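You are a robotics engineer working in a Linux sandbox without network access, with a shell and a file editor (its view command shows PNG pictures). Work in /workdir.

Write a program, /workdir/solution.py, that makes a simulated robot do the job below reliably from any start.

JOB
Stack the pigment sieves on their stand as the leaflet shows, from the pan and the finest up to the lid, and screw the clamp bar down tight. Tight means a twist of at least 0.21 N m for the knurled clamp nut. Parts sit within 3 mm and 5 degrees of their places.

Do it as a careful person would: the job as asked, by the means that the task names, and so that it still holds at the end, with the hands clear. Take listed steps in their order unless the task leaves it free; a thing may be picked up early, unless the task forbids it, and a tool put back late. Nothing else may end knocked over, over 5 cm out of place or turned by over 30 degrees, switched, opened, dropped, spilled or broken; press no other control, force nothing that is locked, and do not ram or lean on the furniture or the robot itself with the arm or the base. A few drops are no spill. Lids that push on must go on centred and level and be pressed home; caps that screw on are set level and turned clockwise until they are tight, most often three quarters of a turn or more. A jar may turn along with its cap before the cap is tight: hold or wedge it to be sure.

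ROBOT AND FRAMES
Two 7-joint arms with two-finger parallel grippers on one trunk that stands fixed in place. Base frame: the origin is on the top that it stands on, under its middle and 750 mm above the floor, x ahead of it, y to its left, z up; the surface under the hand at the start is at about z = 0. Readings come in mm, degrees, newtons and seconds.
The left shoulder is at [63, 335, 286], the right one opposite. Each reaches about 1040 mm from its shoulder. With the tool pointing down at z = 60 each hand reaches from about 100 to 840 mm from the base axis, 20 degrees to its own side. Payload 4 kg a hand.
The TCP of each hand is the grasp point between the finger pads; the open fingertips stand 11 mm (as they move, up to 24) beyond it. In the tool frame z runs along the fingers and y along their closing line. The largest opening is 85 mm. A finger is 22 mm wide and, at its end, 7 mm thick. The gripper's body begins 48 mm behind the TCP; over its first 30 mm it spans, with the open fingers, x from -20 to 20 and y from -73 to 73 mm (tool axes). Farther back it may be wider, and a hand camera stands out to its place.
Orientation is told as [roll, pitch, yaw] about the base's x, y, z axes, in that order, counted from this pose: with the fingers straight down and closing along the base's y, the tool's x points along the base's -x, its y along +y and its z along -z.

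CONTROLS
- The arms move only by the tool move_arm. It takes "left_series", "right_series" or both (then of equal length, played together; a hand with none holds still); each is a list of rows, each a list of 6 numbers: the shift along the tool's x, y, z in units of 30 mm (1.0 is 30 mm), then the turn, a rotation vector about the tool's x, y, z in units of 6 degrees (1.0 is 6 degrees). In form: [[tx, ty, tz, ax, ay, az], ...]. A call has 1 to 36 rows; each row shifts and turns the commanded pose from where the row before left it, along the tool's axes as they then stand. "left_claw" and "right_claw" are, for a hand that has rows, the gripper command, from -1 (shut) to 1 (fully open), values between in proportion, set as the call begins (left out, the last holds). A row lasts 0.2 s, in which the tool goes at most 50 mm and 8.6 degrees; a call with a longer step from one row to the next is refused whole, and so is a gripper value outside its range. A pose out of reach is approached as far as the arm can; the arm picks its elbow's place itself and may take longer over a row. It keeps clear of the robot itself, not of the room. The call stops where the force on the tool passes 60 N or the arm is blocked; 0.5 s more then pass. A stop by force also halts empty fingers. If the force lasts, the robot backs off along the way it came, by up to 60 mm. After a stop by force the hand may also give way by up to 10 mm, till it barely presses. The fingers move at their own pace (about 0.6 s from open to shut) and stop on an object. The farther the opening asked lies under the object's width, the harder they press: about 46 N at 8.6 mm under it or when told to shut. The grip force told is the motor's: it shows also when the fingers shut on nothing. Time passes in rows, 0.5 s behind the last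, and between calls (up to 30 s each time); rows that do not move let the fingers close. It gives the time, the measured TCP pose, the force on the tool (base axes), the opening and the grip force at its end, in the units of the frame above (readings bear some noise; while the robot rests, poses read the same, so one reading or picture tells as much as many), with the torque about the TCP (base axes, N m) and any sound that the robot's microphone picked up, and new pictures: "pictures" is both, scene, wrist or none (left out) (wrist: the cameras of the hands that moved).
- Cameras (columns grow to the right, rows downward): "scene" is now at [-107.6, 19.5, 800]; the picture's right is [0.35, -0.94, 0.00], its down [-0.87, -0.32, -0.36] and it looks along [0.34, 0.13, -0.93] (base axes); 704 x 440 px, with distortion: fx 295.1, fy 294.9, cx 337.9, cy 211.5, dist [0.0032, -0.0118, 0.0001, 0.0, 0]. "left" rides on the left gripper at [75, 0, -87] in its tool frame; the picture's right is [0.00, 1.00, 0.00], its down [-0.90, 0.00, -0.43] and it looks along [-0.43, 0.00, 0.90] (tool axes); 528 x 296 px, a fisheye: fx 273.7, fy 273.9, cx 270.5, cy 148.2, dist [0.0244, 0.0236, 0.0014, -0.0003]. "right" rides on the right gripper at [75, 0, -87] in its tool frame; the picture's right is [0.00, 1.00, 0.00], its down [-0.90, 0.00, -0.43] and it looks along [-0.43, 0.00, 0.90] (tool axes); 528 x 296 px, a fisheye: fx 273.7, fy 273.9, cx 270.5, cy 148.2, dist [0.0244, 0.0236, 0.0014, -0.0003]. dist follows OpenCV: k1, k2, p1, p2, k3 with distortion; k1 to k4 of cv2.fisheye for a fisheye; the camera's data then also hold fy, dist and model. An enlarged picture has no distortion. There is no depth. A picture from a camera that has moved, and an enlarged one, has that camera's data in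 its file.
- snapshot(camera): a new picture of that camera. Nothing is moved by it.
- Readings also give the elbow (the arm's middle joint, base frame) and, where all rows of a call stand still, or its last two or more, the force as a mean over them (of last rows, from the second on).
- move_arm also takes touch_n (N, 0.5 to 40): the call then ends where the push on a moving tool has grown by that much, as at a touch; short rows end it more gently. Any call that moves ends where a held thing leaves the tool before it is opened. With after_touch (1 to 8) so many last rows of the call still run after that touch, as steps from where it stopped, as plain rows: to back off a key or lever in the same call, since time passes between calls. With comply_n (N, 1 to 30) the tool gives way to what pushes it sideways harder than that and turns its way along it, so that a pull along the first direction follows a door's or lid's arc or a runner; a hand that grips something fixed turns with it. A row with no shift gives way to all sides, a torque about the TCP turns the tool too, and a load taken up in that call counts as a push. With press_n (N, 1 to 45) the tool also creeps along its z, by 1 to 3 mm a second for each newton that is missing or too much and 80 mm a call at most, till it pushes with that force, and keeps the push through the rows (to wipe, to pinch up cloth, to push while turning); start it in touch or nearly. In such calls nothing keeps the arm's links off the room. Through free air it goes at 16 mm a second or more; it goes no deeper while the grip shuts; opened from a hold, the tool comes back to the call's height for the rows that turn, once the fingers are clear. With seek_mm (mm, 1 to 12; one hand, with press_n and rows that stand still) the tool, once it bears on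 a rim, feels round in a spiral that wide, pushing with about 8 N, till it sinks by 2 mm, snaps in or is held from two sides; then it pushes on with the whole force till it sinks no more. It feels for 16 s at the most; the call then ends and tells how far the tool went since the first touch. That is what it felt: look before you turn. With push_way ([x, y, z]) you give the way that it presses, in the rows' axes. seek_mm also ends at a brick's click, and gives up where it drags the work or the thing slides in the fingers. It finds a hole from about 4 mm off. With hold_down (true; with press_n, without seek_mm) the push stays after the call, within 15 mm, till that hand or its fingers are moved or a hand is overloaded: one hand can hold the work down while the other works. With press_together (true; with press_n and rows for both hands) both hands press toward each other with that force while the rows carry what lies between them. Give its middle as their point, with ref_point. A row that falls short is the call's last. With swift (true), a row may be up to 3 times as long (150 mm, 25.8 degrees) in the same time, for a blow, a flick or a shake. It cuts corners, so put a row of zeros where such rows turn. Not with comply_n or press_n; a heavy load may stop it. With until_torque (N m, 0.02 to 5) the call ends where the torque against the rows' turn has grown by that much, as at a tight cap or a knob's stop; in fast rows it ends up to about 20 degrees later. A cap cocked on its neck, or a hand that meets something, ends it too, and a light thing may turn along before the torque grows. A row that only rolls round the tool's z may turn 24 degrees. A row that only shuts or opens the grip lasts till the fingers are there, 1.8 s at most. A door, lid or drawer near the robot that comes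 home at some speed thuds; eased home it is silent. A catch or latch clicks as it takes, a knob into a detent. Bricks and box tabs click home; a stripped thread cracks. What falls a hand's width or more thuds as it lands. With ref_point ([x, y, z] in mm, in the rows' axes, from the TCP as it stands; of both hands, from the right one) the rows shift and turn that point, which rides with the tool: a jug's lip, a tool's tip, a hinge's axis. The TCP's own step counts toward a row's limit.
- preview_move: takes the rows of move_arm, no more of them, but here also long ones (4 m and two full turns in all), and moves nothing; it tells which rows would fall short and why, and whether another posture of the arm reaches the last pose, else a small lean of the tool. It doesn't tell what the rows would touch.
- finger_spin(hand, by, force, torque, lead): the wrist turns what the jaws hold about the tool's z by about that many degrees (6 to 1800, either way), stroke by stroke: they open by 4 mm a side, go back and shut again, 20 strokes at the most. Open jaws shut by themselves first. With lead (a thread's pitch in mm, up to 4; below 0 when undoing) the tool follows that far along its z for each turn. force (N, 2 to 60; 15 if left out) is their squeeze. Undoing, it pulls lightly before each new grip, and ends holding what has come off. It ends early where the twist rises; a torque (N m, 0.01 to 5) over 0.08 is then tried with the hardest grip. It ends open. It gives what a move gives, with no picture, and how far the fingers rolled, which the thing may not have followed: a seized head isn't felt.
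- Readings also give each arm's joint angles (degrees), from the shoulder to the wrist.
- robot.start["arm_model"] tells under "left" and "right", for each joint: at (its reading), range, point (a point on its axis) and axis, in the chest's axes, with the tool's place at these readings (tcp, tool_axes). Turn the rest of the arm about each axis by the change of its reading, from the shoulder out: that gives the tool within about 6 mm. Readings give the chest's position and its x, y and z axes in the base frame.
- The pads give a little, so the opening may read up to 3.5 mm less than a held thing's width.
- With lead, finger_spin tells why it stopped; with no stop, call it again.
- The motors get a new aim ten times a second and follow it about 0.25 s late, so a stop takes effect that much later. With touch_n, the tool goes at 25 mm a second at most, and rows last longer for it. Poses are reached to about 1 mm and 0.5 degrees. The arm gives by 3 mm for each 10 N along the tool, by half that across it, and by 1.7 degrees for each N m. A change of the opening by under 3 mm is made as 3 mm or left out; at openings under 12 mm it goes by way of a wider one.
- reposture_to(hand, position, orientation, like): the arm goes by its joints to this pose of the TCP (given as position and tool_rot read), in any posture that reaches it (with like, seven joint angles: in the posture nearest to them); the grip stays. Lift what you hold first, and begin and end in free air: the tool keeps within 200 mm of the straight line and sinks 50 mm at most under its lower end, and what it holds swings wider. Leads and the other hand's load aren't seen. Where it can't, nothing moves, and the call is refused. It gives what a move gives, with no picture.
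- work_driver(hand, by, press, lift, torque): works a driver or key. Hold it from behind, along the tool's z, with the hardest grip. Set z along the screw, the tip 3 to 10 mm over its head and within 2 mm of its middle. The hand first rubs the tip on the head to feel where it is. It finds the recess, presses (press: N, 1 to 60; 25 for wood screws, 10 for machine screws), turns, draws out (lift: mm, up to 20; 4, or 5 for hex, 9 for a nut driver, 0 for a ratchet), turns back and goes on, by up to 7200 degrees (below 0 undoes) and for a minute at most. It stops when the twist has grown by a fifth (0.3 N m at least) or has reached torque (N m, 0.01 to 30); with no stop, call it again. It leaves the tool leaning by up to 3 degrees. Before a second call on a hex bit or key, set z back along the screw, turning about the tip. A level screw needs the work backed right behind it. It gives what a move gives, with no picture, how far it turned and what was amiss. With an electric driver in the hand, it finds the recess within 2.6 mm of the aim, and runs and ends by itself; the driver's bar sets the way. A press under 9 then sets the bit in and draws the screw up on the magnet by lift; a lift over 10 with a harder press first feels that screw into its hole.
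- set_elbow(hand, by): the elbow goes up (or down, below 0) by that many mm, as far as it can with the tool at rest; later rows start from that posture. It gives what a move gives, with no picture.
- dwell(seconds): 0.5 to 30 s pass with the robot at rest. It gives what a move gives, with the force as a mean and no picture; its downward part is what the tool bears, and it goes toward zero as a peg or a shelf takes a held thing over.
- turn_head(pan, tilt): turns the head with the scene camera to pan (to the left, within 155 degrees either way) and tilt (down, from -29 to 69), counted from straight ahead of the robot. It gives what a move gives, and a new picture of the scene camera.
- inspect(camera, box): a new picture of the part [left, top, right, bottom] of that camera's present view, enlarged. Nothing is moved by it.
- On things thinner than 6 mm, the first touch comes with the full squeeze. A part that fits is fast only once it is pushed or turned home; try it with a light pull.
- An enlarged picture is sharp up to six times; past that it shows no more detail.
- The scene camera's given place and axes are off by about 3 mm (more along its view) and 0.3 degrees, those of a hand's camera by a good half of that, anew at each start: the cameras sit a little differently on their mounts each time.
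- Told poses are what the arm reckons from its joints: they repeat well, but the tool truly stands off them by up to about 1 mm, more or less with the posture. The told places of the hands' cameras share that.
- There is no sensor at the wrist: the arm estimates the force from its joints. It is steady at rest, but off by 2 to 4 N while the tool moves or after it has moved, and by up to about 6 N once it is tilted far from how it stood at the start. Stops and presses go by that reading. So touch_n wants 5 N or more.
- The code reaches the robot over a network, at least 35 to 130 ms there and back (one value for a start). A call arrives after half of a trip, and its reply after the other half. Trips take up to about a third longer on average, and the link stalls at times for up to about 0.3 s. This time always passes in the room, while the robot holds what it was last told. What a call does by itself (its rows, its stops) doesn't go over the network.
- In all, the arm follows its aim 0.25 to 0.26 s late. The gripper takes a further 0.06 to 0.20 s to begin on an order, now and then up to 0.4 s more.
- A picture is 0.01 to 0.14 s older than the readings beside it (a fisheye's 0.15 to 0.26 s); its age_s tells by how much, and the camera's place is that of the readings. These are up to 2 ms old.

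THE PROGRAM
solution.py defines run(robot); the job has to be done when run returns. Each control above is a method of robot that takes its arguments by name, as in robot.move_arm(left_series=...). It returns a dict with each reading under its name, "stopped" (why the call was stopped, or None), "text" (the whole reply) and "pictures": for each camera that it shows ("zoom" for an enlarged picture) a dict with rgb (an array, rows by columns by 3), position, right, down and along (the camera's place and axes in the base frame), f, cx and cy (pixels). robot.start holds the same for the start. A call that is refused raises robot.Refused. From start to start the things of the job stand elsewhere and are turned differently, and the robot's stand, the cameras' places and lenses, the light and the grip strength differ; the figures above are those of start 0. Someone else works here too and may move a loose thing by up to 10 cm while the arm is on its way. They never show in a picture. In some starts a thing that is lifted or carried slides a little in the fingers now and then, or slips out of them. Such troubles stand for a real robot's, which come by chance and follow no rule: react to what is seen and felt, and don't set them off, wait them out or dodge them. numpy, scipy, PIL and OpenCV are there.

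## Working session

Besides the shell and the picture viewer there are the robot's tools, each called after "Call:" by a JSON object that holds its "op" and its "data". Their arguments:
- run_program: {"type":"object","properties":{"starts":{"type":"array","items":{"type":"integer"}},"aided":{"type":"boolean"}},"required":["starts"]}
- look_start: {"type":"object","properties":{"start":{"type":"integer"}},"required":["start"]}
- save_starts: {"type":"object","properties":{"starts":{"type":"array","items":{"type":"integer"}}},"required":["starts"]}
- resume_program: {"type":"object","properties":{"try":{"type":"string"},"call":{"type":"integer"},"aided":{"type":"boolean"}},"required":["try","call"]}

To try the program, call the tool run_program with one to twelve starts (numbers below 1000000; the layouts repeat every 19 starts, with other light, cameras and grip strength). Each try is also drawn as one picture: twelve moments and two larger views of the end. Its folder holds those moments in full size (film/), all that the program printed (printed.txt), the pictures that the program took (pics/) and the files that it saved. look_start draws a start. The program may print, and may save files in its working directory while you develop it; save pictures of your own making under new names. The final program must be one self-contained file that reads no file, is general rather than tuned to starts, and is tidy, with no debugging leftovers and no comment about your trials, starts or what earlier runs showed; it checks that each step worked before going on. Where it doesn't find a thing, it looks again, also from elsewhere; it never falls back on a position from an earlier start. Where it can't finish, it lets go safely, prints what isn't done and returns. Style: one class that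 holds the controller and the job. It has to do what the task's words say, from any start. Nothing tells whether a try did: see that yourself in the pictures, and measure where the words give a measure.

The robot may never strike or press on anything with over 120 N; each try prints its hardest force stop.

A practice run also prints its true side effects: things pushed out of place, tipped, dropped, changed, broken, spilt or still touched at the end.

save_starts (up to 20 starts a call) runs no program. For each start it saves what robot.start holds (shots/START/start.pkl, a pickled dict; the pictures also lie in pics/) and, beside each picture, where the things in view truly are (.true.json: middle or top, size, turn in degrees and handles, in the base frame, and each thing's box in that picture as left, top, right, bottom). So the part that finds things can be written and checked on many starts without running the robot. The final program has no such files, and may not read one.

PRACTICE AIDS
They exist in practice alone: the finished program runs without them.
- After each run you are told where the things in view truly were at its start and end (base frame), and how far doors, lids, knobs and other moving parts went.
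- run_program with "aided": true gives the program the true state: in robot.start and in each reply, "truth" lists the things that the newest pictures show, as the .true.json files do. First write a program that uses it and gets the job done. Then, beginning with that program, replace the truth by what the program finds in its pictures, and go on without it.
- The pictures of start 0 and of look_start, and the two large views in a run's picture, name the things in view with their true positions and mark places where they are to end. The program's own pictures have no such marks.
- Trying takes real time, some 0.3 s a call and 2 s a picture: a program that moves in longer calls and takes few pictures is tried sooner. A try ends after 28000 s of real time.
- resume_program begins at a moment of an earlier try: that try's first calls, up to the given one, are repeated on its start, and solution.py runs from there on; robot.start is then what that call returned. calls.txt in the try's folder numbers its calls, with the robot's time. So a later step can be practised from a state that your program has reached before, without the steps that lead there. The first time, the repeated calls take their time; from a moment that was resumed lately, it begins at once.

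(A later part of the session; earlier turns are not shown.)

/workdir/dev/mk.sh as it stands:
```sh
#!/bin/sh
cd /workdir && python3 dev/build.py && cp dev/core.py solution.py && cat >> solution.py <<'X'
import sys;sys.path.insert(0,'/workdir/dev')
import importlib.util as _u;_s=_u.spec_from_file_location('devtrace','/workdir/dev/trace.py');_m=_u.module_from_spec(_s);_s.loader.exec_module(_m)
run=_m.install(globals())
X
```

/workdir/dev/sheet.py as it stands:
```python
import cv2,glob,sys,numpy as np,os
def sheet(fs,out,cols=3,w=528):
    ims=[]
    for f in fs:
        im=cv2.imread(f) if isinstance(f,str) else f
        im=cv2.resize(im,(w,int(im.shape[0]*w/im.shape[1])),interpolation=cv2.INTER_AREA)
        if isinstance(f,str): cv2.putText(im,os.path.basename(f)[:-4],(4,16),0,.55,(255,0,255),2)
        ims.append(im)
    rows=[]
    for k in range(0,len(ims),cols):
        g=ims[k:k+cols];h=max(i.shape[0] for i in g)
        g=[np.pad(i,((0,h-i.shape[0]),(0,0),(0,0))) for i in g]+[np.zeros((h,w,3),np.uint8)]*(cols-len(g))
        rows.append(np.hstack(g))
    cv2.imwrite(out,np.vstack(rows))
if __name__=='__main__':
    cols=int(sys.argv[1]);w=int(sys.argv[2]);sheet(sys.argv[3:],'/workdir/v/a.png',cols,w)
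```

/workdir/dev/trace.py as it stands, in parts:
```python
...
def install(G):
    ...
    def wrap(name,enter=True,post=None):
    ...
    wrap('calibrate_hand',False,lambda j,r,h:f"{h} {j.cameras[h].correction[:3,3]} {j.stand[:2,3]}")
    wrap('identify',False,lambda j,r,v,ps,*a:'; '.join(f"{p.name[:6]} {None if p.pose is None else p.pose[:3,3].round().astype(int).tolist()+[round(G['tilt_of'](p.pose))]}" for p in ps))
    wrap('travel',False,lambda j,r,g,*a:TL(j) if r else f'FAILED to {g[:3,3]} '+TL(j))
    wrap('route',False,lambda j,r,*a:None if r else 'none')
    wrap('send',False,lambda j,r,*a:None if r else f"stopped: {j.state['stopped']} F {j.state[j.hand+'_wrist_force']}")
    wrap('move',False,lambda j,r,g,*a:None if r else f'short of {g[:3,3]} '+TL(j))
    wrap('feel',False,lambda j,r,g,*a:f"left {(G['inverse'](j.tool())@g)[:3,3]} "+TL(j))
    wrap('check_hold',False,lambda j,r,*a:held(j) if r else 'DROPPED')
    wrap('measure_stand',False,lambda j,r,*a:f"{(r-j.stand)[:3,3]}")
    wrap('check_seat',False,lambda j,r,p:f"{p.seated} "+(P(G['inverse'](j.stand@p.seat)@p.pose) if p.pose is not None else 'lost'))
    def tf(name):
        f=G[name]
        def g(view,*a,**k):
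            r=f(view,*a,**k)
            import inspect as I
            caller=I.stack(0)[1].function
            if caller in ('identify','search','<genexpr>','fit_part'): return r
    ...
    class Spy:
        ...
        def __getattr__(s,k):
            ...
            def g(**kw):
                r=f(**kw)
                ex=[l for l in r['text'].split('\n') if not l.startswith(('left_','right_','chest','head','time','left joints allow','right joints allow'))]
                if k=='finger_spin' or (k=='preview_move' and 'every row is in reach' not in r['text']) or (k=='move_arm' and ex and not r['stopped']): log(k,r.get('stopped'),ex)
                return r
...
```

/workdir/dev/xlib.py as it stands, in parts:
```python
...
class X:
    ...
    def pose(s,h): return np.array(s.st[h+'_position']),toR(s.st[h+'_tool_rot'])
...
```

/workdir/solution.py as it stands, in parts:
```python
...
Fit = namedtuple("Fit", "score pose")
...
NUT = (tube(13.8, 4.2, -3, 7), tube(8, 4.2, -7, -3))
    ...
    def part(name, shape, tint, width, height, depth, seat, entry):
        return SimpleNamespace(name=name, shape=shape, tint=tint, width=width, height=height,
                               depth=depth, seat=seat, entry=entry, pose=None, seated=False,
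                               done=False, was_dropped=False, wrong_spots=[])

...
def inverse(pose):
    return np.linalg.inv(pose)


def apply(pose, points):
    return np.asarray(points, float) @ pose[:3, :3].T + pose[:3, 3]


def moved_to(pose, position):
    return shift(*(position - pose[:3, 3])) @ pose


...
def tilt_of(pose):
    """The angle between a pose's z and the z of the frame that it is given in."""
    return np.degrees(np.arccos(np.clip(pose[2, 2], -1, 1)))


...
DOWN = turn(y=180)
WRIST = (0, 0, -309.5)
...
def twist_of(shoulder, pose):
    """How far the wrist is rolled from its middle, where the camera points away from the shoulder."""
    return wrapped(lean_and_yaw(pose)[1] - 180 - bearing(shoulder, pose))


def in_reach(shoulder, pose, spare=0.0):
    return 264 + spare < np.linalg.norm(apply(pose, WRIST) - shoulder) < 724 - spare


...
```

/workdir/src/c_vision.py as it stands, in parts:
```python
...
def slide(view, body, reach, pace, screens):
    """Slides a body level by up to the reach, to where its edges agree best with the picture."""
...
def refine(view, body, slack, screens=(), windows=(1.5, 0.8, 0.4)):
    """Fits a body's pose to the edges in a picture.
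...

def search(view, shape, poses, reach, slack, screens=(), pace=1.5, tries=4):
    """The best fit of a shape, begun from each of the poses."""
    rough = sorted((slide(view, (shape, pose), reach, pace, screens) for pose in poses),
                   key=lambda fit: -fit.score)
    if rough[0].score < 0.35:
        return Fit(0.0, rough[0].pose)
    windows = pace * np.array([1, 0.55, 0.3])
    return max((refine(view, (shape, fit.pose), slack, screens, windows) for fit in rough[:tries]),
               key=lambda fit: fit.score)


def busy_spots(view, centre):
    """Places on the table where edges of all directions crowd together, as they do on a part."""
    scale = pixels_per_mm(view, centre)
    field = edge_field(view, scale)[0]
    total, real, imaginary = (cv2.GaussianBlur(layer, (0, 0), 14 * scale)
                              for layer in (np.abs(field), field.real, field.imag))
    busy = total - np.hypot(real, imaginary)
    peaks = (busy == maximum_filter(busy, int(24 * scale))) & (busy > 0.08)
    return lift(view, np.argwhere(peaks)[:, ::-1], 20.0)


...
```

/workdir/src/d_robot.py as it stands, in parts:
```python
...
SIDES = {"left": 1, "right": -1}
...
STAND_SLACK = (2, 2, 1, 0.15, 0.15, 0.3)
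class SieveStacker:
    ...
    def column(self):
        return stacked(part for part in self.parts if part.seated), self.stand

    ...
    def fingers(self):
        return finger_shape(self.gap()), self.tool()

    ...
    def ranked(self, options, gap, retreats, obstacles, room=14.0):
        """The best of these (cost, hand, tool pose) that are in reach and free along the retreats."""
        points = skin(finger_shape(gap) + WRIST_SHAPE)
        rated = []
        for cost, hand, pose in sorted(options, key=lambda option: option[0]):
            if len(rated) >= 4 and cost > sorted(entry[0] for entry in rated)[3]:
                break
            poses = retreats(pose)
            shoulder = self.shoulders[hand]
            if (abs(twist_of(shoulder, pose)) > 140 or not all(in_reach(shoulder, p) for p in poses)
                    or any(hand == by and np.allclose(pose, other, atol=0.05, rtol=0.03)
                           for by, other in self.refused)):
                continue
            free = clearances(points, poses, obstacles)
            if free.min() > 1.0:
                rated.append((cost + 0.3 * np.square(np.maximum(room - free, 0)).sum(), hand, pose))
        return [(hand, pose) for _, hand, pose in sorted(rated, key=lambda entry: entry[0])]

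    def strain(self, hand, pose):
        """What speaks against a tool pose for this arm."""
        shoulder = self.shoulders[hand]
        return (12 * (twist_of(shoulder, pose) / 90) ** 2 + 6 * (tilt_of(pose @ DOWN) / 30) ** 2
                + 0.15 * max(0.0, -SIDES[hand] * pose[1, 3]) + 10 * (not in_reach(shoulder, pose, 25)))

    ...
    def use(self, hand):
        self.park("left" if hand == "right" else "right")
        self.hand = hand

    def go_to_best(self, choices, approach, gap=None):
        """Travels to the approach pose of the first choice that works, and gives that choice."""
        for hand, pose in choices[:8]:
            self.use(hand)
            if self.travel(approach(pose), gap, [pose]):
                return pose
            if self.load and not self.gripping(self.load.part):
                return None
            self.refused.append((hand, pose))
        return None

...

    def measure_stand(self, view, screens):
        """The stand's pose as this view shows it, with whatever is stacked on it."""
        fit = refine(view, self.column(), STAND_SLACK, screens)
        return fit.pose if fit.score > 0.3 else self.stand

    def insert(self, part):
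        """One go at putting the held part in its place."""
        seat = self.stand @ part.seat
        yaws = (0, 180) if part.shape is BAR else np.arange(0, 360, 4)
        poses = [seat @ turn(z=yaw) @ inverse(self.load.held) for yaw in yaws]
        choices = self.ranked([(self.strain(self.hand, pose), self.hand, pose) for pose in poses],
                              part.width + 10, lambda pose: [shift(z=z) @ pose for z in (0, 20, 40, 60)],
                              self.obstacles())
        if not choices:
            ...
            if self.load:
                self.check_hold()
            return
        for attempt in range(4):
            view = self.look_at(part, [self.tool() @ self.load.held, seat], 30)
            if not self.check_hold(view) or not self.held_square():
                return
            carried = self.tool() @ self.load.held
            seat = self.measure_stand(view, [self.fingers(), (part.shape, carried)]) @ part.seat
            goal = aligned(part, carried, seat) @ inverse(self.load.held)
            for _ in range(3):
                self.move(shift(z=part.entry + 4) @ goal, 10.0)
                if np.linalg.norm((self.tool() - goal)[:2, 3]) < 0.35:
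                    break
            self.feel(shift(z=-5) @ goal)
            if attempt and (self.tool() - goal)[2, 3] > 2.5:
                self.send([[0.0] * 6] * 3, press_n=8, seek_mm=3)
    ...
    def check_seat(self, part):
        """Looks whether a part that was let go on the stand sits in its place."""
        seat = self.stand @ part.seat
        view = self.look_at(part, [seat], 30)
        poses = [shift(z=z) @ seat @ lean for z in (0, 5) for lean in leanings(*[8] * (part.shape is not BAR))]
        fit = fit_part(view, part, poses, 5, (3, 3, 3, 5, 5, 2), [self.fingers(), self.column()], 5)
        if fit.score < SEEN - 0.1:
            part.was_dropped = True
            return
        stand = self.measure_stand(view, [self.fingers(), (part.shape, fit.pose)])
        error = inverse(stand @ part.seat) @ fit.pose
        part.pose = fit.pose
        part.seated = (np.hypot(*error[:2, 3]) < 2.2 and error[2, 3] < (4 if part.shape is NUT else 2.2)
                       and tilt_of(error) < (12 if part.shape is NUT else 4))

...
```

```bash
cd /workdir && sed -n '/> place second/,/> set_down/p' runs/015_start38/trace.txt | grep -v "preview_move\|FAILED" | cut -c1-160 | sed -n 8,30p; python3 dev/sheet.py 3 520 runs/015_start38/fit/0{22,67,68,69,70,71}.jpg
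```

```text
 641.6    travel l [ 169.5 -252.4  136.6] lean 5 tw 83 gap 44.4 (0.1s)
 641.6    fit#68 sight 0.77 [ 185.4 -253.    12.3] tilt 41.1
 641.6   > pick second clamp nut
 644.6    travel l [ 167.6 -253.1  136.1] lean 5 tw 83 gap 44.4 (0.0s)
 644.6    fit#69 sight 0.77 [ 185.2 -253.2   12.2] tilt 41.0
 647.1    fit#70 sight 0.00 [ 183.7 -247.2   12.2] tilt 38.1
 647.1   > pick second clamp nut
 650.4    travel l [ 167.6 -253.4  135.5] lean 5 tw 82 gap 44.4 (0.0s)
 650.4    fit#71 sight 0.00 [ 188.2 -238.2   16.5] tilt 90.0
 652.4    identify second [153, -309, 9, 4] (0.2s)
 652.4   > pick second clamp nut
 652.4   > pick second clamp nut
 652.4   > pick second clamp nut
 660.1    travel l [377.  421.3 391.9] lean 0 tw -16 gap 85.3 (0.1s)
 663.1    travel r [ 198.9 -248.4  107.9] lean 41 tw 11 gap 44.4 (0.0s)
 663.1    fit#72 sight 0.78 [ 152.6 -310.1    7.5] tilt 0.3
 665.1    fit#73 sight 0.79 [ 152.9 -309.8    7.3] tilt 0.1
 669.3    feel left [1.  0.3 0.5] r [ 157.8 -303.6   32.4] lean 36 tw 11 gap 44.4 (0.0s)
 671.9     fit#74 check_hold 0.71 [ 151.2 -311.1   67.6] tilt 0.4
 671.9    check_hold held [ 5.6  0.2 26.8] pitch 36.1 meas True (0.1s)
 671.9   > set_down
```

View /workdir/v/a.png

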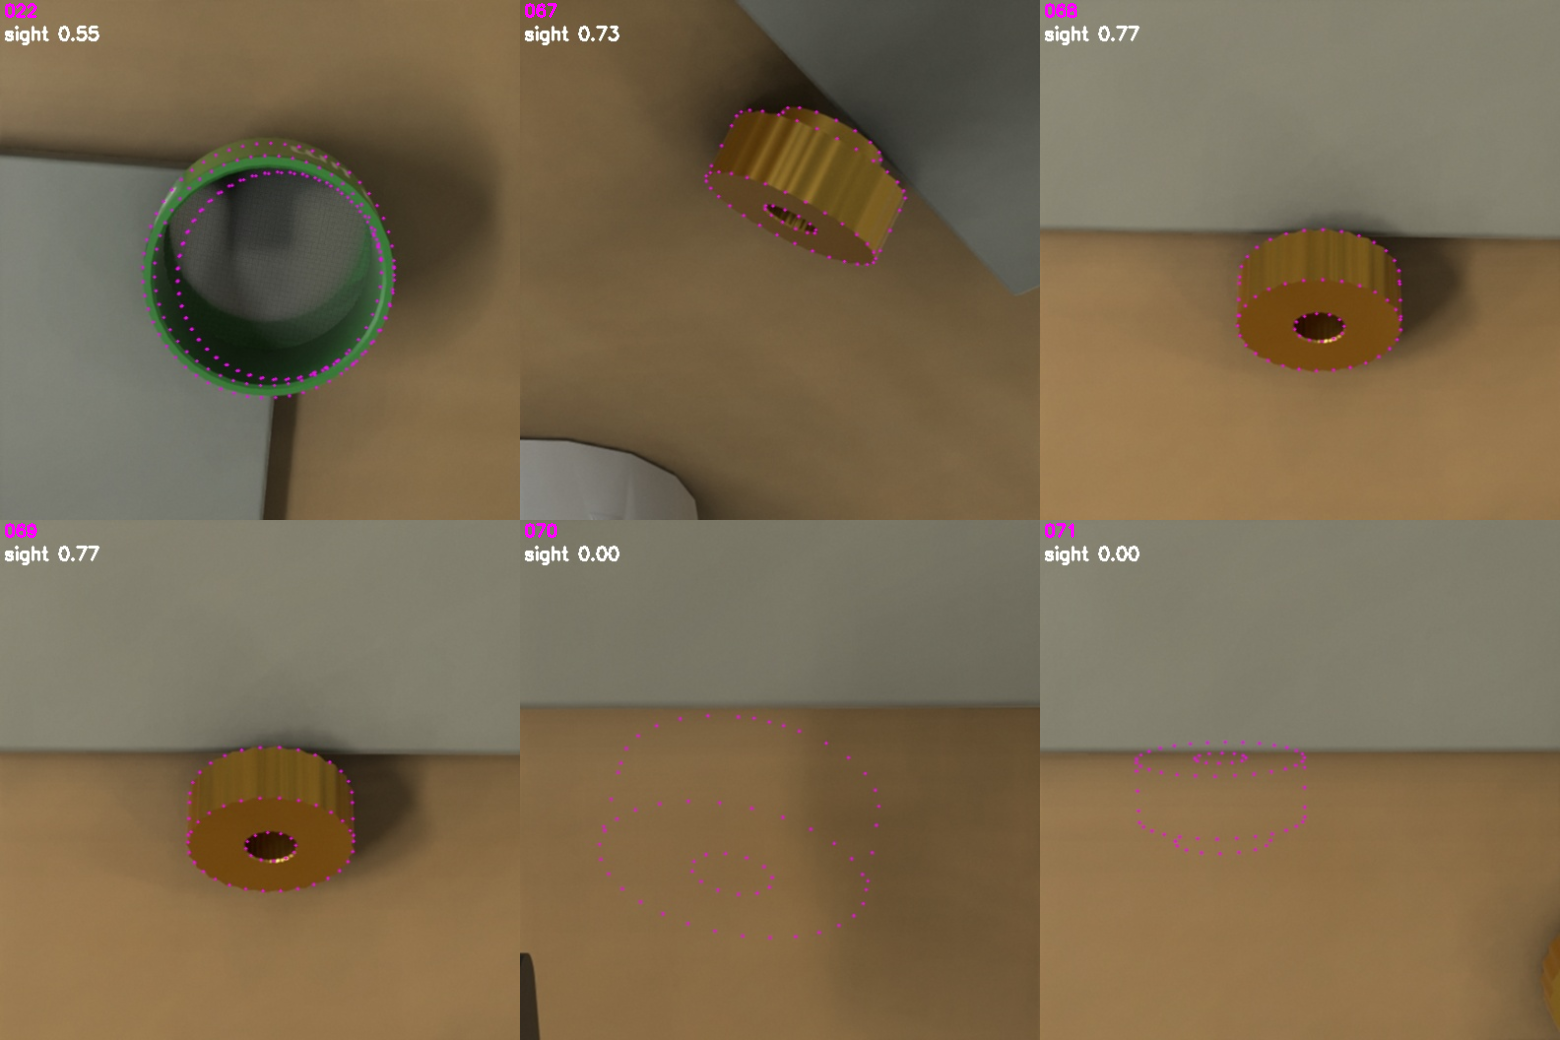

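```bash
cd /workdir && python3 - <<'E'
p='src/c_vision.py';s=open(p).read()
old=s[s.index('def search('):s.index('def busy_spots')]
new='''def search(view, shape, poses, reach, slack, screens=(), pace=1.5, tries=4):
    """The best fit of a shape, begun from the first pose and the most promising of the others."""
    first, *others = (slide(view, (shape, pose), reach, pace, screens) for pose in poses)
    rough = [first] + sorted(others, key=lambda fit: -fit.score)[:tries]
    windows = pace * np.array([1, 0.55, 0.3])
    return max((refine(view, (shape, fit.pose), slack, screens, windows)
                for fit in rough if fit.score > 0.35),
               key=lambda fit: fit.score, default=Fit(0.0, first.pose))


'''
open(p,'w').write(s.replace(old,new))
p='src/d_robot.py';s=open(p).read()
old=s[s.index('    def measure_stand'):s.index('    def insert')]
new='''    def measure_seat(self, part, view, screens):
        """A part's place on the stand, set sideways by what this view shows of the stand."""
        seat = self.stand @ part.seat
        fit = refine(view, self.column(), STAND_SLACK, screens)
        return moved_to(seat, (*(fit.pose @ part.seat)[:2, 3], seat[2, 3])) if fit.score > 0.3 else seat

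'''
s=s.replace(old,new)
s=s.replace("seat = self.measure_stand(view, [self.fingers(), (part.shape, carried)]) @ part.seat","seat = self.measure_seat(part, view, [self.fingers(), (part.shape, carried)])")
s=s.replace('''        stand = self.measure_stand(view, [self.fingers(), (part.shape, fit.pose)])
        error = inverse(stand @ part.seat) @ fit.pose
''','''        error = inverse(self.measure_seat(part, view, [self.fingers(), (part.shape, fit.pose)])) @ fit.pose
''')
s=s.replace("np.hypot(*error[:2, 3]) < 2.2 and error[2, 3] < (4 if part.shape is NUT else 2.2)","np.hypot(*error[:2, 3]) < 2.8 and error[2, 3] < (4 if part.shape is NUT else 2.4)")
s=s.replace('''            if (abs(twist_of(shoulder, pose)) > 140 or not all(in_reach(shoulder, p) for p in poses)
                    or any(hand == by and np.allclose(pose, other, atol=0.05, rtol=0.03)
                           for by, other in self.refused)):
                continue
''','''            if (abs(twist_of(shoulder, pose)) > 140 or not all(in_reach(shoulder, p) for p in poses)
                    or self.was_refused(hand, pose)):
                continue
''')
s=s.replace('''    def strain(self''','''    def was_refused(self, hand, pose):
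        """Whether this hand has already failed at much the same pose."""
        return any(hand == by and np.linalg.norm(apply(pose, WRIST) - apply(other, WRIST)) < 35
                   and pose[:3, 0] @ other[:3, 0] > 0.9 for by, other in self.refused)

    def strain(self''')
s=s.replace('''        shoulder = self.shoulders[hand]
        return (12 * (twist_of(shoulder, pose) / 90) ** 2 + 6 * (tilt_of(pose @ DOWN) / 30) ** 2
                + 0.15 * max(0.0, -SIDES[hand] * pose[1, 3]) + 10 * (not in_reach(shoulder, pose, 25)))''','''        shoulder = self.shoulders[hand]
        ahead, aside, _ = apply(pose, WRIST)
        across = max(0.0, -SIDES[hand] * aside)
        return (12 * (twist_of(shoulder, pose) / 90) ** 2 + 6 * (tilt_of(pose @ DOWN) / 30) ** 2
                + 0.15 * across + max(0.0, across + 80 - ahead) + 10 * (not in_reach(shoulder, pose, 25)))''')
s=s.replace('''        for hand, pose in choices[:8]:
            self.use(hand)
''','''        for hand, pose in choices[:12]:
            if self.was_refused(hand, pose):
                continue
            self.use(hand)
''')
open(p,'w').write(s)
p='dev/trace.py';s=open(p).read()
s=s.replace("""wrap('measure_stand',False,lambda j,r,*a:f"{(r-j.stand)[:3,3]}")""","""wrap('measure_seat',False,lambda j,r,p,*a:f"{(r-j.stand@p.seat)[:2,3]}")""")
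s=s.replace("""                if k=='finger_spin' or""","""                if k=='preview_move': ex=[x[:150] for x in ex]
                if k=='finger_spin' or""")
open(p,'w').write(s)
E
sh dev/mk.sh; python3 -c "import ast;ast.parse(open('solution.py').read())"
```

```text
(no output)
```

Call:
{"op": "run_program", "data": {"starts": [39,40,41,42,43,44,45,46,47]}}

```text
start 39: the program ran to its end; ended at 937 s after 373 calls; force stops 0; side effects: none; picture: runs/016_start39/film.png
truly, at the start (base frame, mm): steel pan middle [441.0, -119.0, 27.0], turned -50.0 degrees; blue test sieve middle [222.0, 236.0, 25.0], turned 108.0 degrees; green test sieve middle [205.0, -256.0, 25.0], turned 8.0 degrees; yellow test sieve middle [451.0, 45.0, 25.0], turned 102.0 degrees; orange test sieve middle [506.0, -372.0, 21.0], turned -177.0 degrees; red test sieve middle [209.0, 76.0, 25.0], turned -36.0 degrees; sieve lid middle [309.0, 309.0, 22.0], turned -1.0 degrees; clamp bar middle [206.0, -129.0, 17.0], turned -63.0 degrees; knurled clamp nut middle [373.0, -389.0, 18.0], turned -116.0 degrees; knurled clamp nut middle [361.0, -303.0, 18.0], turned -29.0 degrees; pigment sieves leaflet middle [652.0, 13.0, 133.0], turned -100.0 degrees; sieve stand middle [330.0, -50.0, 110.0], turned -90.0 degrees; pigment sieves work board middle [345.0, -50.0, 5.0], turned -90.0 degrees
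truly, at the end (base frame, mm): steel pan middle [330.0, -50.0, 41.0], turned -68.0 degrees; blue test sieve middle [330.0, -51.0, 65.0], turned 90.0 degrees; green test sieve middle [330.0, -50.0, 86.0], turned 26.0 degrees; yellow test sieve middle [330.0, -50.0, 108.0], turned 80.0 degrees; orange test sieve middle [330.0, -50.0, 130.0], turned -132.0 degrees; red test sieve middle [330.0, -50.0, 152.0], turned -32.0 degrees; sieve lid middle [330.0, -50.0, 171.0], turned -3.0 degrees; clamp bar middle [330.0, -51.0, 190.0], turned -90.0 degrees; knurled clamp nut middle [330.0, -110.0, 203.0], turned -80.0 degrees; knurled clamp nut middle [330.0, 10.0, 203.0], turned 4.0 degrees
The sieves are stacked and clamped.

start 40: the program ran to its end; ended at 316 s after 218 calls; force stops 0; side effects: none; picture: runs/016_start40/film.png
truly, at the start (base frame, mm): steel pan middle [387.0, 191.0, 27.0], turned 138.0 degrees; blue test sieve middle [599.0, -251.0, 25.0], turned 1.0 degrees; green test sieve middle [413.0, 343.0, 25.0], turned 39.0 degrees; yellow test sieve middle [397.0, 74.0, 25.0], turned -55.0 degrees; orange test sieve middle [663.0, -91.0, 22.0], turned 91.0 degrees; red test sieve middle [594.0, -180.0, 25.0], turned -82.0 degrees; sieve lid middle [509.0, -367.0, 20.0], turned -169.0 degrees; clamp bar middle [602.0, 1.0, 17.0], turned -89.0 degrees; knurled clamp nut middle [494.0, 353.0, 18.0], turned -162.0 degrees; knurled clamp nut middle [596.0, 274.0, 18.0], turned -126.0 degrees; sieve stand middle [520.0, 0.0, 110.0], turned 90.0 degrees; pigment sieves work board middle [505.0, 0.0, 5.0], turned 90.0 degrees; pigment sieves leaflet middle [198.0, -54.0, 133.0], turned 88.0 degrees
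truly, at the end (base frame, mm): steel pan middle [520.0, 0.0, 41.0], turned 138.0 degrees; blue test sieve middle [520.0, 0.0, 65.0], turned -15.0 degrees; green test sieve middle [521.0, 0.0, 86.0], turned -12.0 degrees; yellow test sieve middle [521.0, 0.0, 108.0], turned -59.0 degrees; orange test sieve middle [520.0, 0.0, 130.0], turned 142.0 degrees; red test sieve middle [520.0, 0.0, 152.0], turned -84.0 degrees; sieve lid middle [521.0, 0.0, 171.0], turned -45.0 degrees; clamp bar middle [602.0, 1.0, 17.0], turned -89.0 degrees; knurled clamp nut middle [494.0, 353.0, 18.0], turned -162.0 degrees; knurled clamp nut middle [596.0, 274.0, 18.0], turned -126.0 degrees; wet room sliding door middle [290.0, 823.0, 311.0], slid to 1060.0 (shut 0.0, open 1060.0)
truly, parts that move: wet room sliding door slides from 0 (shut) to 1060 (open) mm: 1060 at the start, 1060 to 1060 on the way, 1060 at the end
Stopped: there is no way to grip the clamp bar.
Not done: clamp bar, first clamp nut, second clamp nut.

start 41: the program ran to its end; ended at 944 s after 400 calls; force stops 0; side effects: none; picture: runs/016_start41/film.png
truly, at the start (base frame, mm): steel pan middle [361.0, 8.0, 27.0], turned -97.0 degrees; blue test sieve middle [231.0, 469.0, 25.0], turned 72.0 degrees; green test sieve middle [321.0, -121.0, 25.0], turned 30.0 degrees; yellow test sieve middle [444.0, 248.0, 25.0], turned 10.0 degrees; orange test sieve middle [210.0, -31.0, 25.0], turned -149.0 degrees; red test sieve middle [364.0, 499.0, 25.0], turned -81.0 degrees; sieve lid middle [182.0, 307.0, 18.0], turned 70.0 degrees; clamp bar middle [185.0, 116.0, 15.0], turned -10.0 degrees; knurled clamp nut middle [419.0, -225.0, 7.0], turned -63.0 degrees; knurled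 clamp nut middle [184.0, -100.0, 10.0], turned -12.0 degrees; sieve stand middle [330.0, 150.0, 110.0], turned -90.0 degrees; pigment sieves leaflet middle [638.0, 167.0, 133.0], turned -95.0 degrees; pigment sieves work board middle [345.0, 150.0, 5.0], turned -90.0 degrees
truly, at the end (base frame, mm): steel pan middle [330.0, 150.0, 41.0], turned -72.0 degrees; blue test sieve middle [330.0, 150.0, 65.0], turned -21.0 degrees; green test sieve middle [330.0, 150.0, 86.0], turned 41.0 degrees; yellow test sieve middle [330.0, 150.0, 108.0], turned -22.0 degrees; orange test sieve middle [331.0, 150.0, 130.0], turned -150.0 degrees; red test sieve middle [331.0, 150.0, 152.0], turned -85.0 degrees; sieve lid middle [331.0, 150.0, 171.0], turned 37.0 degrees; clamp bar middle [331.0, 149.0, 190.0], turned -90.0 degrees; knurled clamp nut middle [330.0, 210.0, 203.0], turned -81.0 degrees; knurled clamp nut middle [330.0, 90.0, 203.0], turned 4.0 degrees; wet room sliding door middle [560.0, -673.0, 311.0], slid to 1060.0 (shut 0.0, open 1060.0)
truly, parts that move: wet room sliding door slides from 0 (shut) to 1060 (open) mm: 1060 at the start, 1060 to 1060 on the way, 1060 at the end
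The sieves are stacked and clamped.

start 42: the program ran to its end; ended at 954 s after 398 calls; force stops 0; side effects: none; picture: runs/016_start42/film.png
truly, at the start (base frame, mm): steel pan middle [354.0, -88.0, 27.0], turned 51.0 degrees; blue test sieve middle [183.0, 298.0, 21.0], turned 52.0 degrees; green test sieve middle [296.0, -192.0, 25.0], turned -36.0 degrees; yellow test sieve middle [454.0, 47.0, 25.0], turned -109.0 degrees; orange test sieve middle [291.0, -306.0, 25.0], turned 58.0 degrees; red test sieve middle [297.0, 206.0, 25.0], turned 38.0 degrees; sieve lid middle [186.0, 208.0, 19.0], turned 138.0 degrees; clamp bar middle [183.0, -9.0, 15.0], turned -55.0 degrees; knurled clamp nut middle [381.0, -183.0, 18.0], turned -70.0 degrees; knurled clamp nut middle [207.0, -277.0, 18.0], turned -36.0 degrees; pigment sieves leaflet middle [657.0, 36.0, 133.0], turned -77.0 degrees; sieve stand middle [330.0, 50.0, 110.0], turned -90.0 degrees; pigment sieves work board middle [345.0, 50.0, 5.0], turned -90.0 degrees
truly, at the end (base frame, mm): steel pan middle [330.0, 50.0, 41.0], turned 39.0 degrees; blue test sieve middle [331.0, 50.0, 65.0], turned 10.0 degrees; green test sieve middle [331.0, 50.0, 86.0], turned -19.0 degrees; yellow test sieve middle [331.0, 50.0, 108.0], turned -108.0 degrees; orange test sieve middle [331.0, 50.0, 130.0], turned 97.0 degrees; red test sieve middle [331.0, 51.0, 152.0], turned 4.0 degrees; sieve lid middle [331.0, 50.0, 171.0], turned 137.0 degrees; clamp bar middle [331.0, 50.0, 190.0], turned -90.0 degrees; knurled clamp nut middle [330.0, -10.0, 203.0], turned -64.0 degrees; knurled clamp nut middle [330.0, 110.0, 203.0], turned -31.0 degrees; wet room sliding door middle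 [559.0, -773.0, 311.0], slid to 1060.0 (shut 0.0, open 1060.0)
truly, parts that move: wet room sliding door slides from 0 (shut) to 1060 (open) mm: 1060 at the start, 1060 to 1060 on the way, 1060 at the end
The sieves are stacked and clamped.

start 43: the program ran to its end; ended at 278 s after 175 calls; force stops 0; side effects: none; picture: runs/016_start43/film.png
truly, at the start (base frame, mm): steel pan middle [398.0, 186.0, 27.0], turned -37.0 degrees; blue test sieve middle [560.0, -296.0, 25.0], turned 85.0 degrees; green test sieve middle [430.0, 369.0, 22.0], turned 97.0 degrees; yellow test sieve middle [492.0, -197.0, 25.0], turned -36.0 degrees; orange test sieve middle [598.0, 142.0, 25.0], turned -34.0 degrees; red test sieve middle [663.0, -144.0, 22.0], turned -14.0 degrees; sieve lid middle [376.0, -303.0, 22.0], turned 36.0 degrees; clamp bar middle [645.0, -9.0, 17.0], turned 96.0 degrees; knurled clamp nut middle [644.0, 240.0, 18.0], turned 54.0 degrees; knurled clamp nut middle [575.0, 368.0, 12.0], turned 103.0 degrees; sieve stand middle [520.0, 0.0, 110.0], turned 90.0 degrees; pigment sieves work board middle [505.0, 0.0, 5.0], turned 90.0 degrees; pigment sieves leaflet middle [222.0, 8.0, 133.0], turned 85.0 degrees
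truly, at the end (base frame, mm): steel pan middle [520.0, 0.0, 41.0], turned -55.0 degrees; blue test sieve middle [520.0, 0.0, 65.0], turned 123.0 degrees; green test sieve middle [521.0, 0.0, 86.0], turned -33.0 degrees; yellow test sieve middle [492.0, -197.0, 25.0], turned -36.0 degrees; orange test sieve middle [598.0, 142.0, 25.0], turned -34.0 degrees; red test sieve middle [663.0, -144.0, 22.0], turned -14.0 degrees; sieve lid middle [376.0, -303.0, 22.0], turned 36.0 degrees; clamp bar middle [645.0, -9.0, 17.0], turned 96.0 degrees; knurled clamp nut middle [644.0, 240.0, 18.0], turned 54.0 degrees; knurled clamp nut middle [575.0, 368.0, 12.0], turned 103.0 degrees; wet room sliding door middle [290.0, 823.0, 311.0], slid to 1060.0 (shut 0.0, open 1060.0)
truly, parts that move: wet room sliding door slides from 0 (shut) to 1060 (open) mm: 1060 at the start, 1060 to 1060 on the way, 1060 at the end
Stopped: the green 63 um sieve was not found.
Not done: green 63 um sieve, yellow 90 um sieve, orange 125 um sieve, red 180 um sieve, lid, clamp bar, first clamp nut, second clamp nut.

start 44: the program ran to its end; ended at 830 s after 337 calls; force stops 0; side effects: none; picture: runs/016_start44/film.png
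truly, at the start (base frame, mm): steel pan middle [400.0, 67.0, 27.0], turned 129.0 degrees; blue test sieve middle [612.0, -257.0, 25.0], turned -119.0 degrees; green test sieve middle [634.0, 285.0, 25.0], turned -21.0 degrees; yellow test sieve middle [392.0, -116.0, 25.0], turned 67.0 degrees; orange test sieve middle [644.0, 14.0, 25.0], turned -61.0 degrees; red test sieve middle [426.0, -233.0, 25.0], turned -180.0 degrees; sieve lid middle [411.0, -333.0, 22.0], turned 58.0 degrees; clamp bar middle [670.0, 151.0, 13.0], turned -70.0 degrees; knurled clamp nut middle [526.0, 183.0, 18.0], turned -14.0 degrees; knurled clamp nut middle [440.0, 253.0, 18.0], turned 37.0 degrees; sieve stand middle [520.0, 0.0, 110.0], turned 90.0 degrees; pigment sieves leaflet middle [203.0, -15.0, 133.0], turned 87.0 degrees; pigment sieves work board middle [505.0, 0.0, 5.0], turned 90.0 degrees
truly, at the end (base frame, mm): steel pan middle [519.0, 0.0, 41.0], turned 114.0 degrees; blue test sieve middle [519.0, 0.0, 65.0], turned -85.0 degrees; green test sieve middle [519.0, 0.0, 86.0], turned -53.0 degrees; yellow test sieve middle [520.0, 0.0, 108.0], turned 76.0 degrees; orange test sieve middle [520.0, 0.0, 130.0], turned -50.0 degrees; red test sieve middle [520.0, 0.0, 152.0], turned -176.0 degrees; sieve lid middle [520.0, 0.0, 171.0], turned 63.0 degrees; clamp bar middle [521.0, 0.0, 190.0], turned -90.0 degrees; knurled clamp nut middle [520.0, -60.0, 203.0], turned -47.0 degrees; knurled clamp nut middle [520.0, 60.0, 203.0], turned 57.0 degrees; wet room sliding door middle [290.0, 823.0, 311.0], slid to 1060.0 (shut 0.0, open 1060.0)
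truly, parts that move: wet room sliding door slides from 0 (shut) to 1060 (open) mm: 1060 at the start, 1060 to 1060 on the way, 1060 at the end
The sieves are stacked and clamped.

start 45: the program ran to its end; ended at 1010 s after 426 calls; force stops 0; side effects: none; picture: runs/016_start45/film.png
truly, at the start (base frame, mm): steel pan middle [434.0, 141.0, 27.0], turned 107.0 degrees; blue test sieve middle [298.0, 401.0, 25.0], turned -49.0 degrees; green test sieve middle [320.0, -217.0, 23.0], turned -96.0 degrees; yellow test sieve middle [457.0, 246.0, 25.0], turned -57.0 degrees; orange test sieve middle [409.0, -156.0, 25.0], turned -72.0 degrees; red test sieve middle [457.0, 378.0, 25.0], turned 146.0 degrees; sieve lid middle [240.0, 300.0, 22.0], turned -54.0 degrees; clamp bar middle [184.0, 174.0, 15.0], turned 11.0 degrees; knurled clamp nut middle [227.0, 34.0, 18.0], turned 80.0 degrees; knurled clamp nut middle [183.0, -115.0, 9.0], turned 152.0 degrees; sieve stand middle [330.0, 150.0, 110.0], turned -90.0 degrees; pigment sieves leaflet middle [647.0, 175.0, 133.0], turned -92.0 degrees; pigment sieves work board middle [345.0, 150.0, 5.0], turned -90.0 degrees
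truly, at the end (base frame, mm): steel pan middle [330.0, 150.0, 41.0], turned 101.0 degrees; blue test sieve middle [330.0, 150.0, 65.0], turned -95.0 degrees; green test sieve middle [329.0, 150.0, 86.0], turned -102.0 degrees; yellow test sieve middle [329.0, 150.0, 108.0], turned -90.0 degrees; orange test sieve middle [330.0, 149.0, 130.0], turned -33.0 degrees; red test sieve middle [330.0, 150.0, 152.0], turned 103.0 degrees; sieve lid middle [331.0, 150.0, 171.0], turned -77.0 degrees; clamp bar middle [330.0, 149.0, 190.0], turned -90.0 degrees; knurled clamp nut middle [330.0, 210.0, 203.0], turned 93.0 degrees; knurled clamp nut middle [330.0, 90.0, 203.0], turned 170.0 degrees; wet room sliding door middle [559.0, -673.0, 311.0], slid to 1060.0 (shut 0.0, open 1060.0)
truly, parts that move: wet room sliding door slides from 0 (shut) to 1060 (open) mm: 1060 at the start, 1060 to 1060 on the way, 1060 at the end
The sieves are stacked and clamped.

start 46: the program ran to its end; ended at 890 s after 361 calls; force stops 0; side effects: none; picture: runs/016_start46/film.png
truly, at the start (base frame, mm): steel pan middle [442.0, -43.0, 27.0], turned 32.0 degrees; blue test sieve middle [185.0, 443.0, 21.0], turned 73.0 degrees; green test sieve middle [228.0, -167.0, 25.0], turned 48.0 degrees; yellow test sieve middle [440.0, 259.0, 25.0], turned -14.0 degrees; orange test sieve middle [467.0, -218.0, 22.0], turned -3.0 degrees; red test sieve middle [348.0, 436.0, 25.0], turned 39.0 degrees; sieve lid middle [197.0, 236.0, 22.0], turned 85.0 degrees; clamp bar middle [189.0, 55.0, 15.0], turned 67.0 degrees; knurled clamp nut middle [398.0, -124.0, 18.0], turned -23.0 degrees; knurled clamp nut middle [338.0, -190.0, 18.0], turned -166.0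 degrees; sieve stand middle [330.0, 150.0, 110.0], turned -90.0 degrees; pigment sieves leaflet middle [656.0, 167.0, 133.0], turned -89.0 degrees; pigment sieves work board middle [345.0, 150.0, 5.0], turned -90.0 degrees
truly, at the end (base frame, mm): steel pan middle [330.0, 149.0, 41.0], turned -11.0 degrees; blue test sieve middle [330.0, 149.0, 65.0], turned 45.0 degrees; green test sieve middle [329.0, 150.0, 86.0], turned 42.0 degrees; yellow test sieve middle [329.0, 149.0, 108.0], turned -27.0 degrees; orange test sieve middle [329.0, 149.0, 130.0], turned 134.0 degrees; red test sieve middle [329.0, 149.0, 152.0], turned -16.0 degrees; sieve lid middle [329.0, 149.0, 171.0], turned 125.0 degrees; clamp bar middle [330.0, 149.0, 190.0], turned 91.0 degrees; knurled clamp nut middle [330.0, 210.0, 203.0], turned -2.0 degrees; knurled clamp nut middle [330.0, 90.0, 203.0], turned -132.0 degrees; wet room sliding door middle [560.0, -673.0, 311.0], slid to 1060.0 (shut 0.0, open 1060.0)
truly, parts that move: wet room sliding door slides from 0 (shut) to 1060 (open) mm: 1060 at the start, 1060 to 1060 on the way, 1060 at the end
The sieves are stacked and clamped.

start 47: the program ran to its end; ended at 619 s after 332 calls; force stops 0; side effects: none; picture: runs/016_start47/film.png
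truly, at the start (base frame, mm): steel pan middle [398.0, 106.0, 27.0], turned 6.0 degrees; blue test sieve middle [610.0, -305.0, 25.0], turned -103.0 degrees; green test sieve middle [666.0, 304.0, 21.0], turned 147.0 degrees; yellow test sieve middle [444.0, -129.0, 25.0], turned 11.0 degrees; orange test sieve middle [663.0, 97.0, 22.0], turned 152.0 degrees; red test sieve middle [519.0, -295.0, 25.0], turned -111.0 degrees; sieve lid middle [618.0, -202.0, 22.0], turned -121.0 degrees; clamp bar middle [648.0, -41.0, 17.0], turned 116.0 degrees; knurled clamp nut middle [630.0, 178.0, 18.0], turned -106.0 degrees; knurled clamp nut middle [340.0, 271.0, 14.0], turned -85.0 degrees; sieve stand middle [520.0, 0.0, 110.0], turned 90.0 degrees; pigment sieves work board middle [505.0, 0.0, 5.0], turned 90.0 degrees; pigment sieves leaflet middle [195.0, 40.0, 133.0], turned 90.0 degrees
truly, at the end (base frame, mm): steel pan middle [521.0, 0.0, 41.0], turned 26.0 degrees; blue test sieve middle [521.0, -1.0, 65.0], turned -65.0 degrees; green test sieve middle [521.0, -1.0, 86.0], turned 105.0 degrees; yellow test sieve middle [521.0, 0.0, 108.0], turned -38.0 degrees; orange test sieve middle [521.0, 0.0, 130.0], turned 113.0 degrees; red test sieve middle [520.0, 0.0, 152.0], turned -79.0 degrees; sieve lid middle [520.0, 0.0, 171.0], turned -124.0 degrees; clamp bar middle [520.0, 0.0, 190.0], turned 89.0 degrees; knurled clamp nut middle [520.0, -60.0, 203.0], turned -166.0 degrees; knurled clamp nut middle [340.0, 271.0, 14.0], turned -85.0 degrees; wet room sliding door middle [290.0, 823.0, 311.0], slid to 1060.0 (shut 0.0, open 1060.0)
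truly, parts that move: wet room sliding door slides from 0 (shut) to 1060 (open) mm: 1060 at the start, 1060 to 1060 on the way, 1060 at the end
Stopped: there is no way to grip the second clamp nut.
Not done: second clamp nut.
```

```bash
cd /workdir; python3 dev/brief.py runs/016*; sed -n '/> place green/,$p' runs/016_start43/trace.txt | cut -c1-170 | head -32
```

```text
016_start39 | pan: p f0 I f5 | blue: p f0 DOWN f6 p f1 I f4 | green: p f0 DOWN f8 p f-0 I f6 | yellow: p f-1 I f5 | orange: p f1 I f6 | red: p f-0 I f5 | lid: p p f-1 DOWN f7 p f-1 I f5 | bar: p p f-1 I f5 | first: p f-0 I f6 s950 s720 s504T s0T | second: p f1 I f5 s930 s720 s511T s1T s56T s361T || 936.5 real 1744 s cpu 58 s | The sieves are stacked and clamped.
016_start40 | pan: p f-0 I f6 | blue: p f-1 I f6 | green: p f-0 I f5 | yellow: p f0 I f4 | orange: p f-1 DOWN f8 p f0 I f6 | red: p f-1 I f6 | lid: p f0 I f6 | bar: p || 316.2 real 455 s cpu 41 s | Stopped: there is no way to grip the clamp bar. Not done: clamp bar, first clamp nut, second clamp nut.
016_start41 | pan: p f-1 I f4 | blue: HUNT p f0 DOWN f7 p f-0 I f5 | green: p f0 I f5 | yellow: p f0 I f5 | orange: p f-1 I f5 | red: p f-0 I f5 | lid: p p f1 DOWN f5 p f-1 I f5 | bar: p f1 DOWN f6 p f-0 I f5 | first: p p f-0 DOWN f5 p f-0 I f5 s920 s720 s502T s1T | second: p p f-1 I f5 s900 s910 s0? s0? s180? s192T s174T || 943.7 real 1633 s cpu 85 s | The sieves are stacked and clamped.
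016_start42 | pan: p f-1 I f5 | blue: p f-0 DOWN f6 p f0 I f4 | green: p f0 I f6 | yellow: p f-0 I f4 | orange: p f-0 DOWN f8 p f-0 I f6 | red: p f-1 I f5 | lid: HUNT p f1 DOWN f5 p f-1 I f5 | bar: p f0 I f6 | first: p p f0 I f6 s940 s900 s321T s1T | second: p f1 DOWN f6 p f0 I f5 s920 s900 s322T s1T s22T s22T s191T || 953.5 real 1729 s cpu 77 s | The sieves are stacked and clamped.
016_start43 | pan: p f-1 I f5 | blue: p p p f1 I f5 | green: p f-1 I STOP(stopped in row 7 (left hand): the held thing left the to) short noway DROP@167.8 HUNT p p p HUNT || 277.9 real 380 s cpu 69 s |  not found. Not done: green 63 um sieve, yellow 90 um sieve, orange 125 um sieve, red 180 um sieve, lid, clamp bar, first clamp nut, second clamp nut.
016_start44 | pan: p f-0 I f5 | blue: p f0 I f5 | green: p f-1 I f6 | yellow: p f1 I f5 | orange: p f0 I f5 | red: p f-0 I f5 | lid: p f-1 I f6 | bar: p f-0 DOWN f6 p f-0 I f6 | first: p f-1 I f10 f10 STOP(stopped in row 3 (left hand): it sank and bears again, o) s890 s900 s373T s1T | second: p f1 I f5 s910 s900 s361T s29T || 830.3 real 1503 s cpu 53 s | The sieves are stacked and clamped.
016_start45 | pan: p f-1 I f5 | blue: p f0 DOWN f8 p f-1 I f5 | green: p p p p f0 I f6 | yellow: p f-1 I f6 | orange: p f0 I f6 | red: p f1 I f5 | lid: p f0 DOWN f6 p f0 I f5 | bar: p p p f-1 DOWN f2 p f0 I f6 | first: p p f-0 DOWN f5 p f1 I f5 s920 s720 s502T s1T s1T s120T | second: p f0 I f5 s880 s900 s388T s1T || 1009.6 real 1736 s cpu 70 s | The sieves are stacked and clamped.
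016_start46 | pan: p f-0 I f5 | blue: HUNT p f-0 DOWN f6 p f-0 I f5 | green: p f1 I f5 | yellow: p f-0 I f5 | orange: p f-0 I f6 | red: p f-0 I f5 | lid: p f1 DOWN f6 p f-0 I f5 | bar: p f-0 I f5 | first: p f-0 I f5 s920 s720 s502T s1T s1T s30T s1T s21T | second: p f-0 I f4 s890 s900 s373T s1T || 890.0 real 1629 s cpu 70 s | The sieves are stacked and clamped.
016_start47 | pan: p p p f-0 I f5 | blue: p f1 I f5 | green: p f-0 DOWN f8 p f-0 I f5 | yellow: p p p p p p f-0 I f6 | orange: p f-0 DOWN f7 p f1 I f6 | red: p f-0 I f6 | lid: p f-1 I f5 | bar: p f0 I f6 | first: p f1 I f5 s900 s890 s373T s1T | second: p || 618.5 real 1026 s cpu 58 s | Stopped: there is no way to grip the second clamp nut. Not done: second clamp nut.
 138.0  > place green 63 um sieve
 138.0   > pick green 63 um sieve
 143.9    travel r [ 379.3 -420.7  388.9] lean 0 tw 15 gap 64.4 (0.2s)
 147.4    travel l [427.1 411.2 135.4] lean 23 tw 60 gap 71.0 (0.0s)
 147.4    fit#21 sight 0.83 [430.4 369.2  22.8] tilt 23.7
 149.3    fit#22 sight 0.83 [430.7 369.1  22.7] tilt 23.7
 153.9    feel left [-0.3  0.9 -1. ] l [429.8 377.6  41.4] lean 24 tw 66 gap 71.0 (0.0s)
 157.2     fit#23 check_hold 0.82 [430.9 369.1  83.1] tilt 23.8
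 157.2    check_hold held [-0.4  0.6 21. ] pitch -0.3 meas True (0.2s)
 157.2   > insert green 63 um sieve
 166.4      send stopped: stopped in row 7 (left hand): the held thing left the tool; the commanded pose is now the measured one F [0.5, -0.3, 3.7] (0.0s)
 166.4     move short of [521.    0.2 127.6] l [520.9   0.4 128. ] lean 0 tw -6 gap 29.7 (0.0s)
 166.4    travel FAILED to [521.    0.2 127.6] l [520.9   0.4 128. ] lean 0 tw -6 gap 29.7 (0.4s)
 167.8    check_hold DROPPED (0.0s)
 167.8   > hunt green 63 um sieve
 172.8    travel l [380.1 420.  389.6] lean 0 tw -15 gap 70.0 (0.2s)
 173.9    identify green  [551, -1, 47, 174]; yellow [487, -197, 23, 1]; orange [591, 140, 23, 0]; red 18 [652, -143, 25, 27]; lid [372, -303, 21, 1]; clamp  [635, -10, 1
 173.9   > pick green 63 um sieve
 197.0    travel l [577.5   1.4 168.1] lean 15 tw 27 gap 70.0 (0.3s)
 197.0    fit#24 sight 0.00 [526.3   1.   47.3] tilt 165.6
 198.5    identify green  [455, 12, 31, 165] (0.4s)
 198.5   > pick green 63 um sieve
 204.7    travel l [406.4  34.8 142. ] lean 30 tw 23 gap 70.0 (0.2s)
 204.7    fit#25 sight 0.00 [475.7  31.7  42.1] tilt 97.8
 206.2    identify green  [545, -3, 59, 86] (0.6s)
 206.2   > pick green 63 um sieve
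 211.0    travel l [377.9 420.  390.6] lean 0 tw -15 gap 84.8 (0.0s)
 214.5    travel r [608.2 -46.2 154.7] lean 34 tw -25 gap 70.3 (0.0s)
 214.5    fit#26 sight 0.00 [562.2 -18.3  53.5] tilt 179.8
 216.0    identify green  None (0.2s)
 216.0   > hunt green 63 um sieve
 220.5    travel r [ 382.3 -420.6  389.3] lean 0 tw 15 gap 85.1 (0.0s)
```

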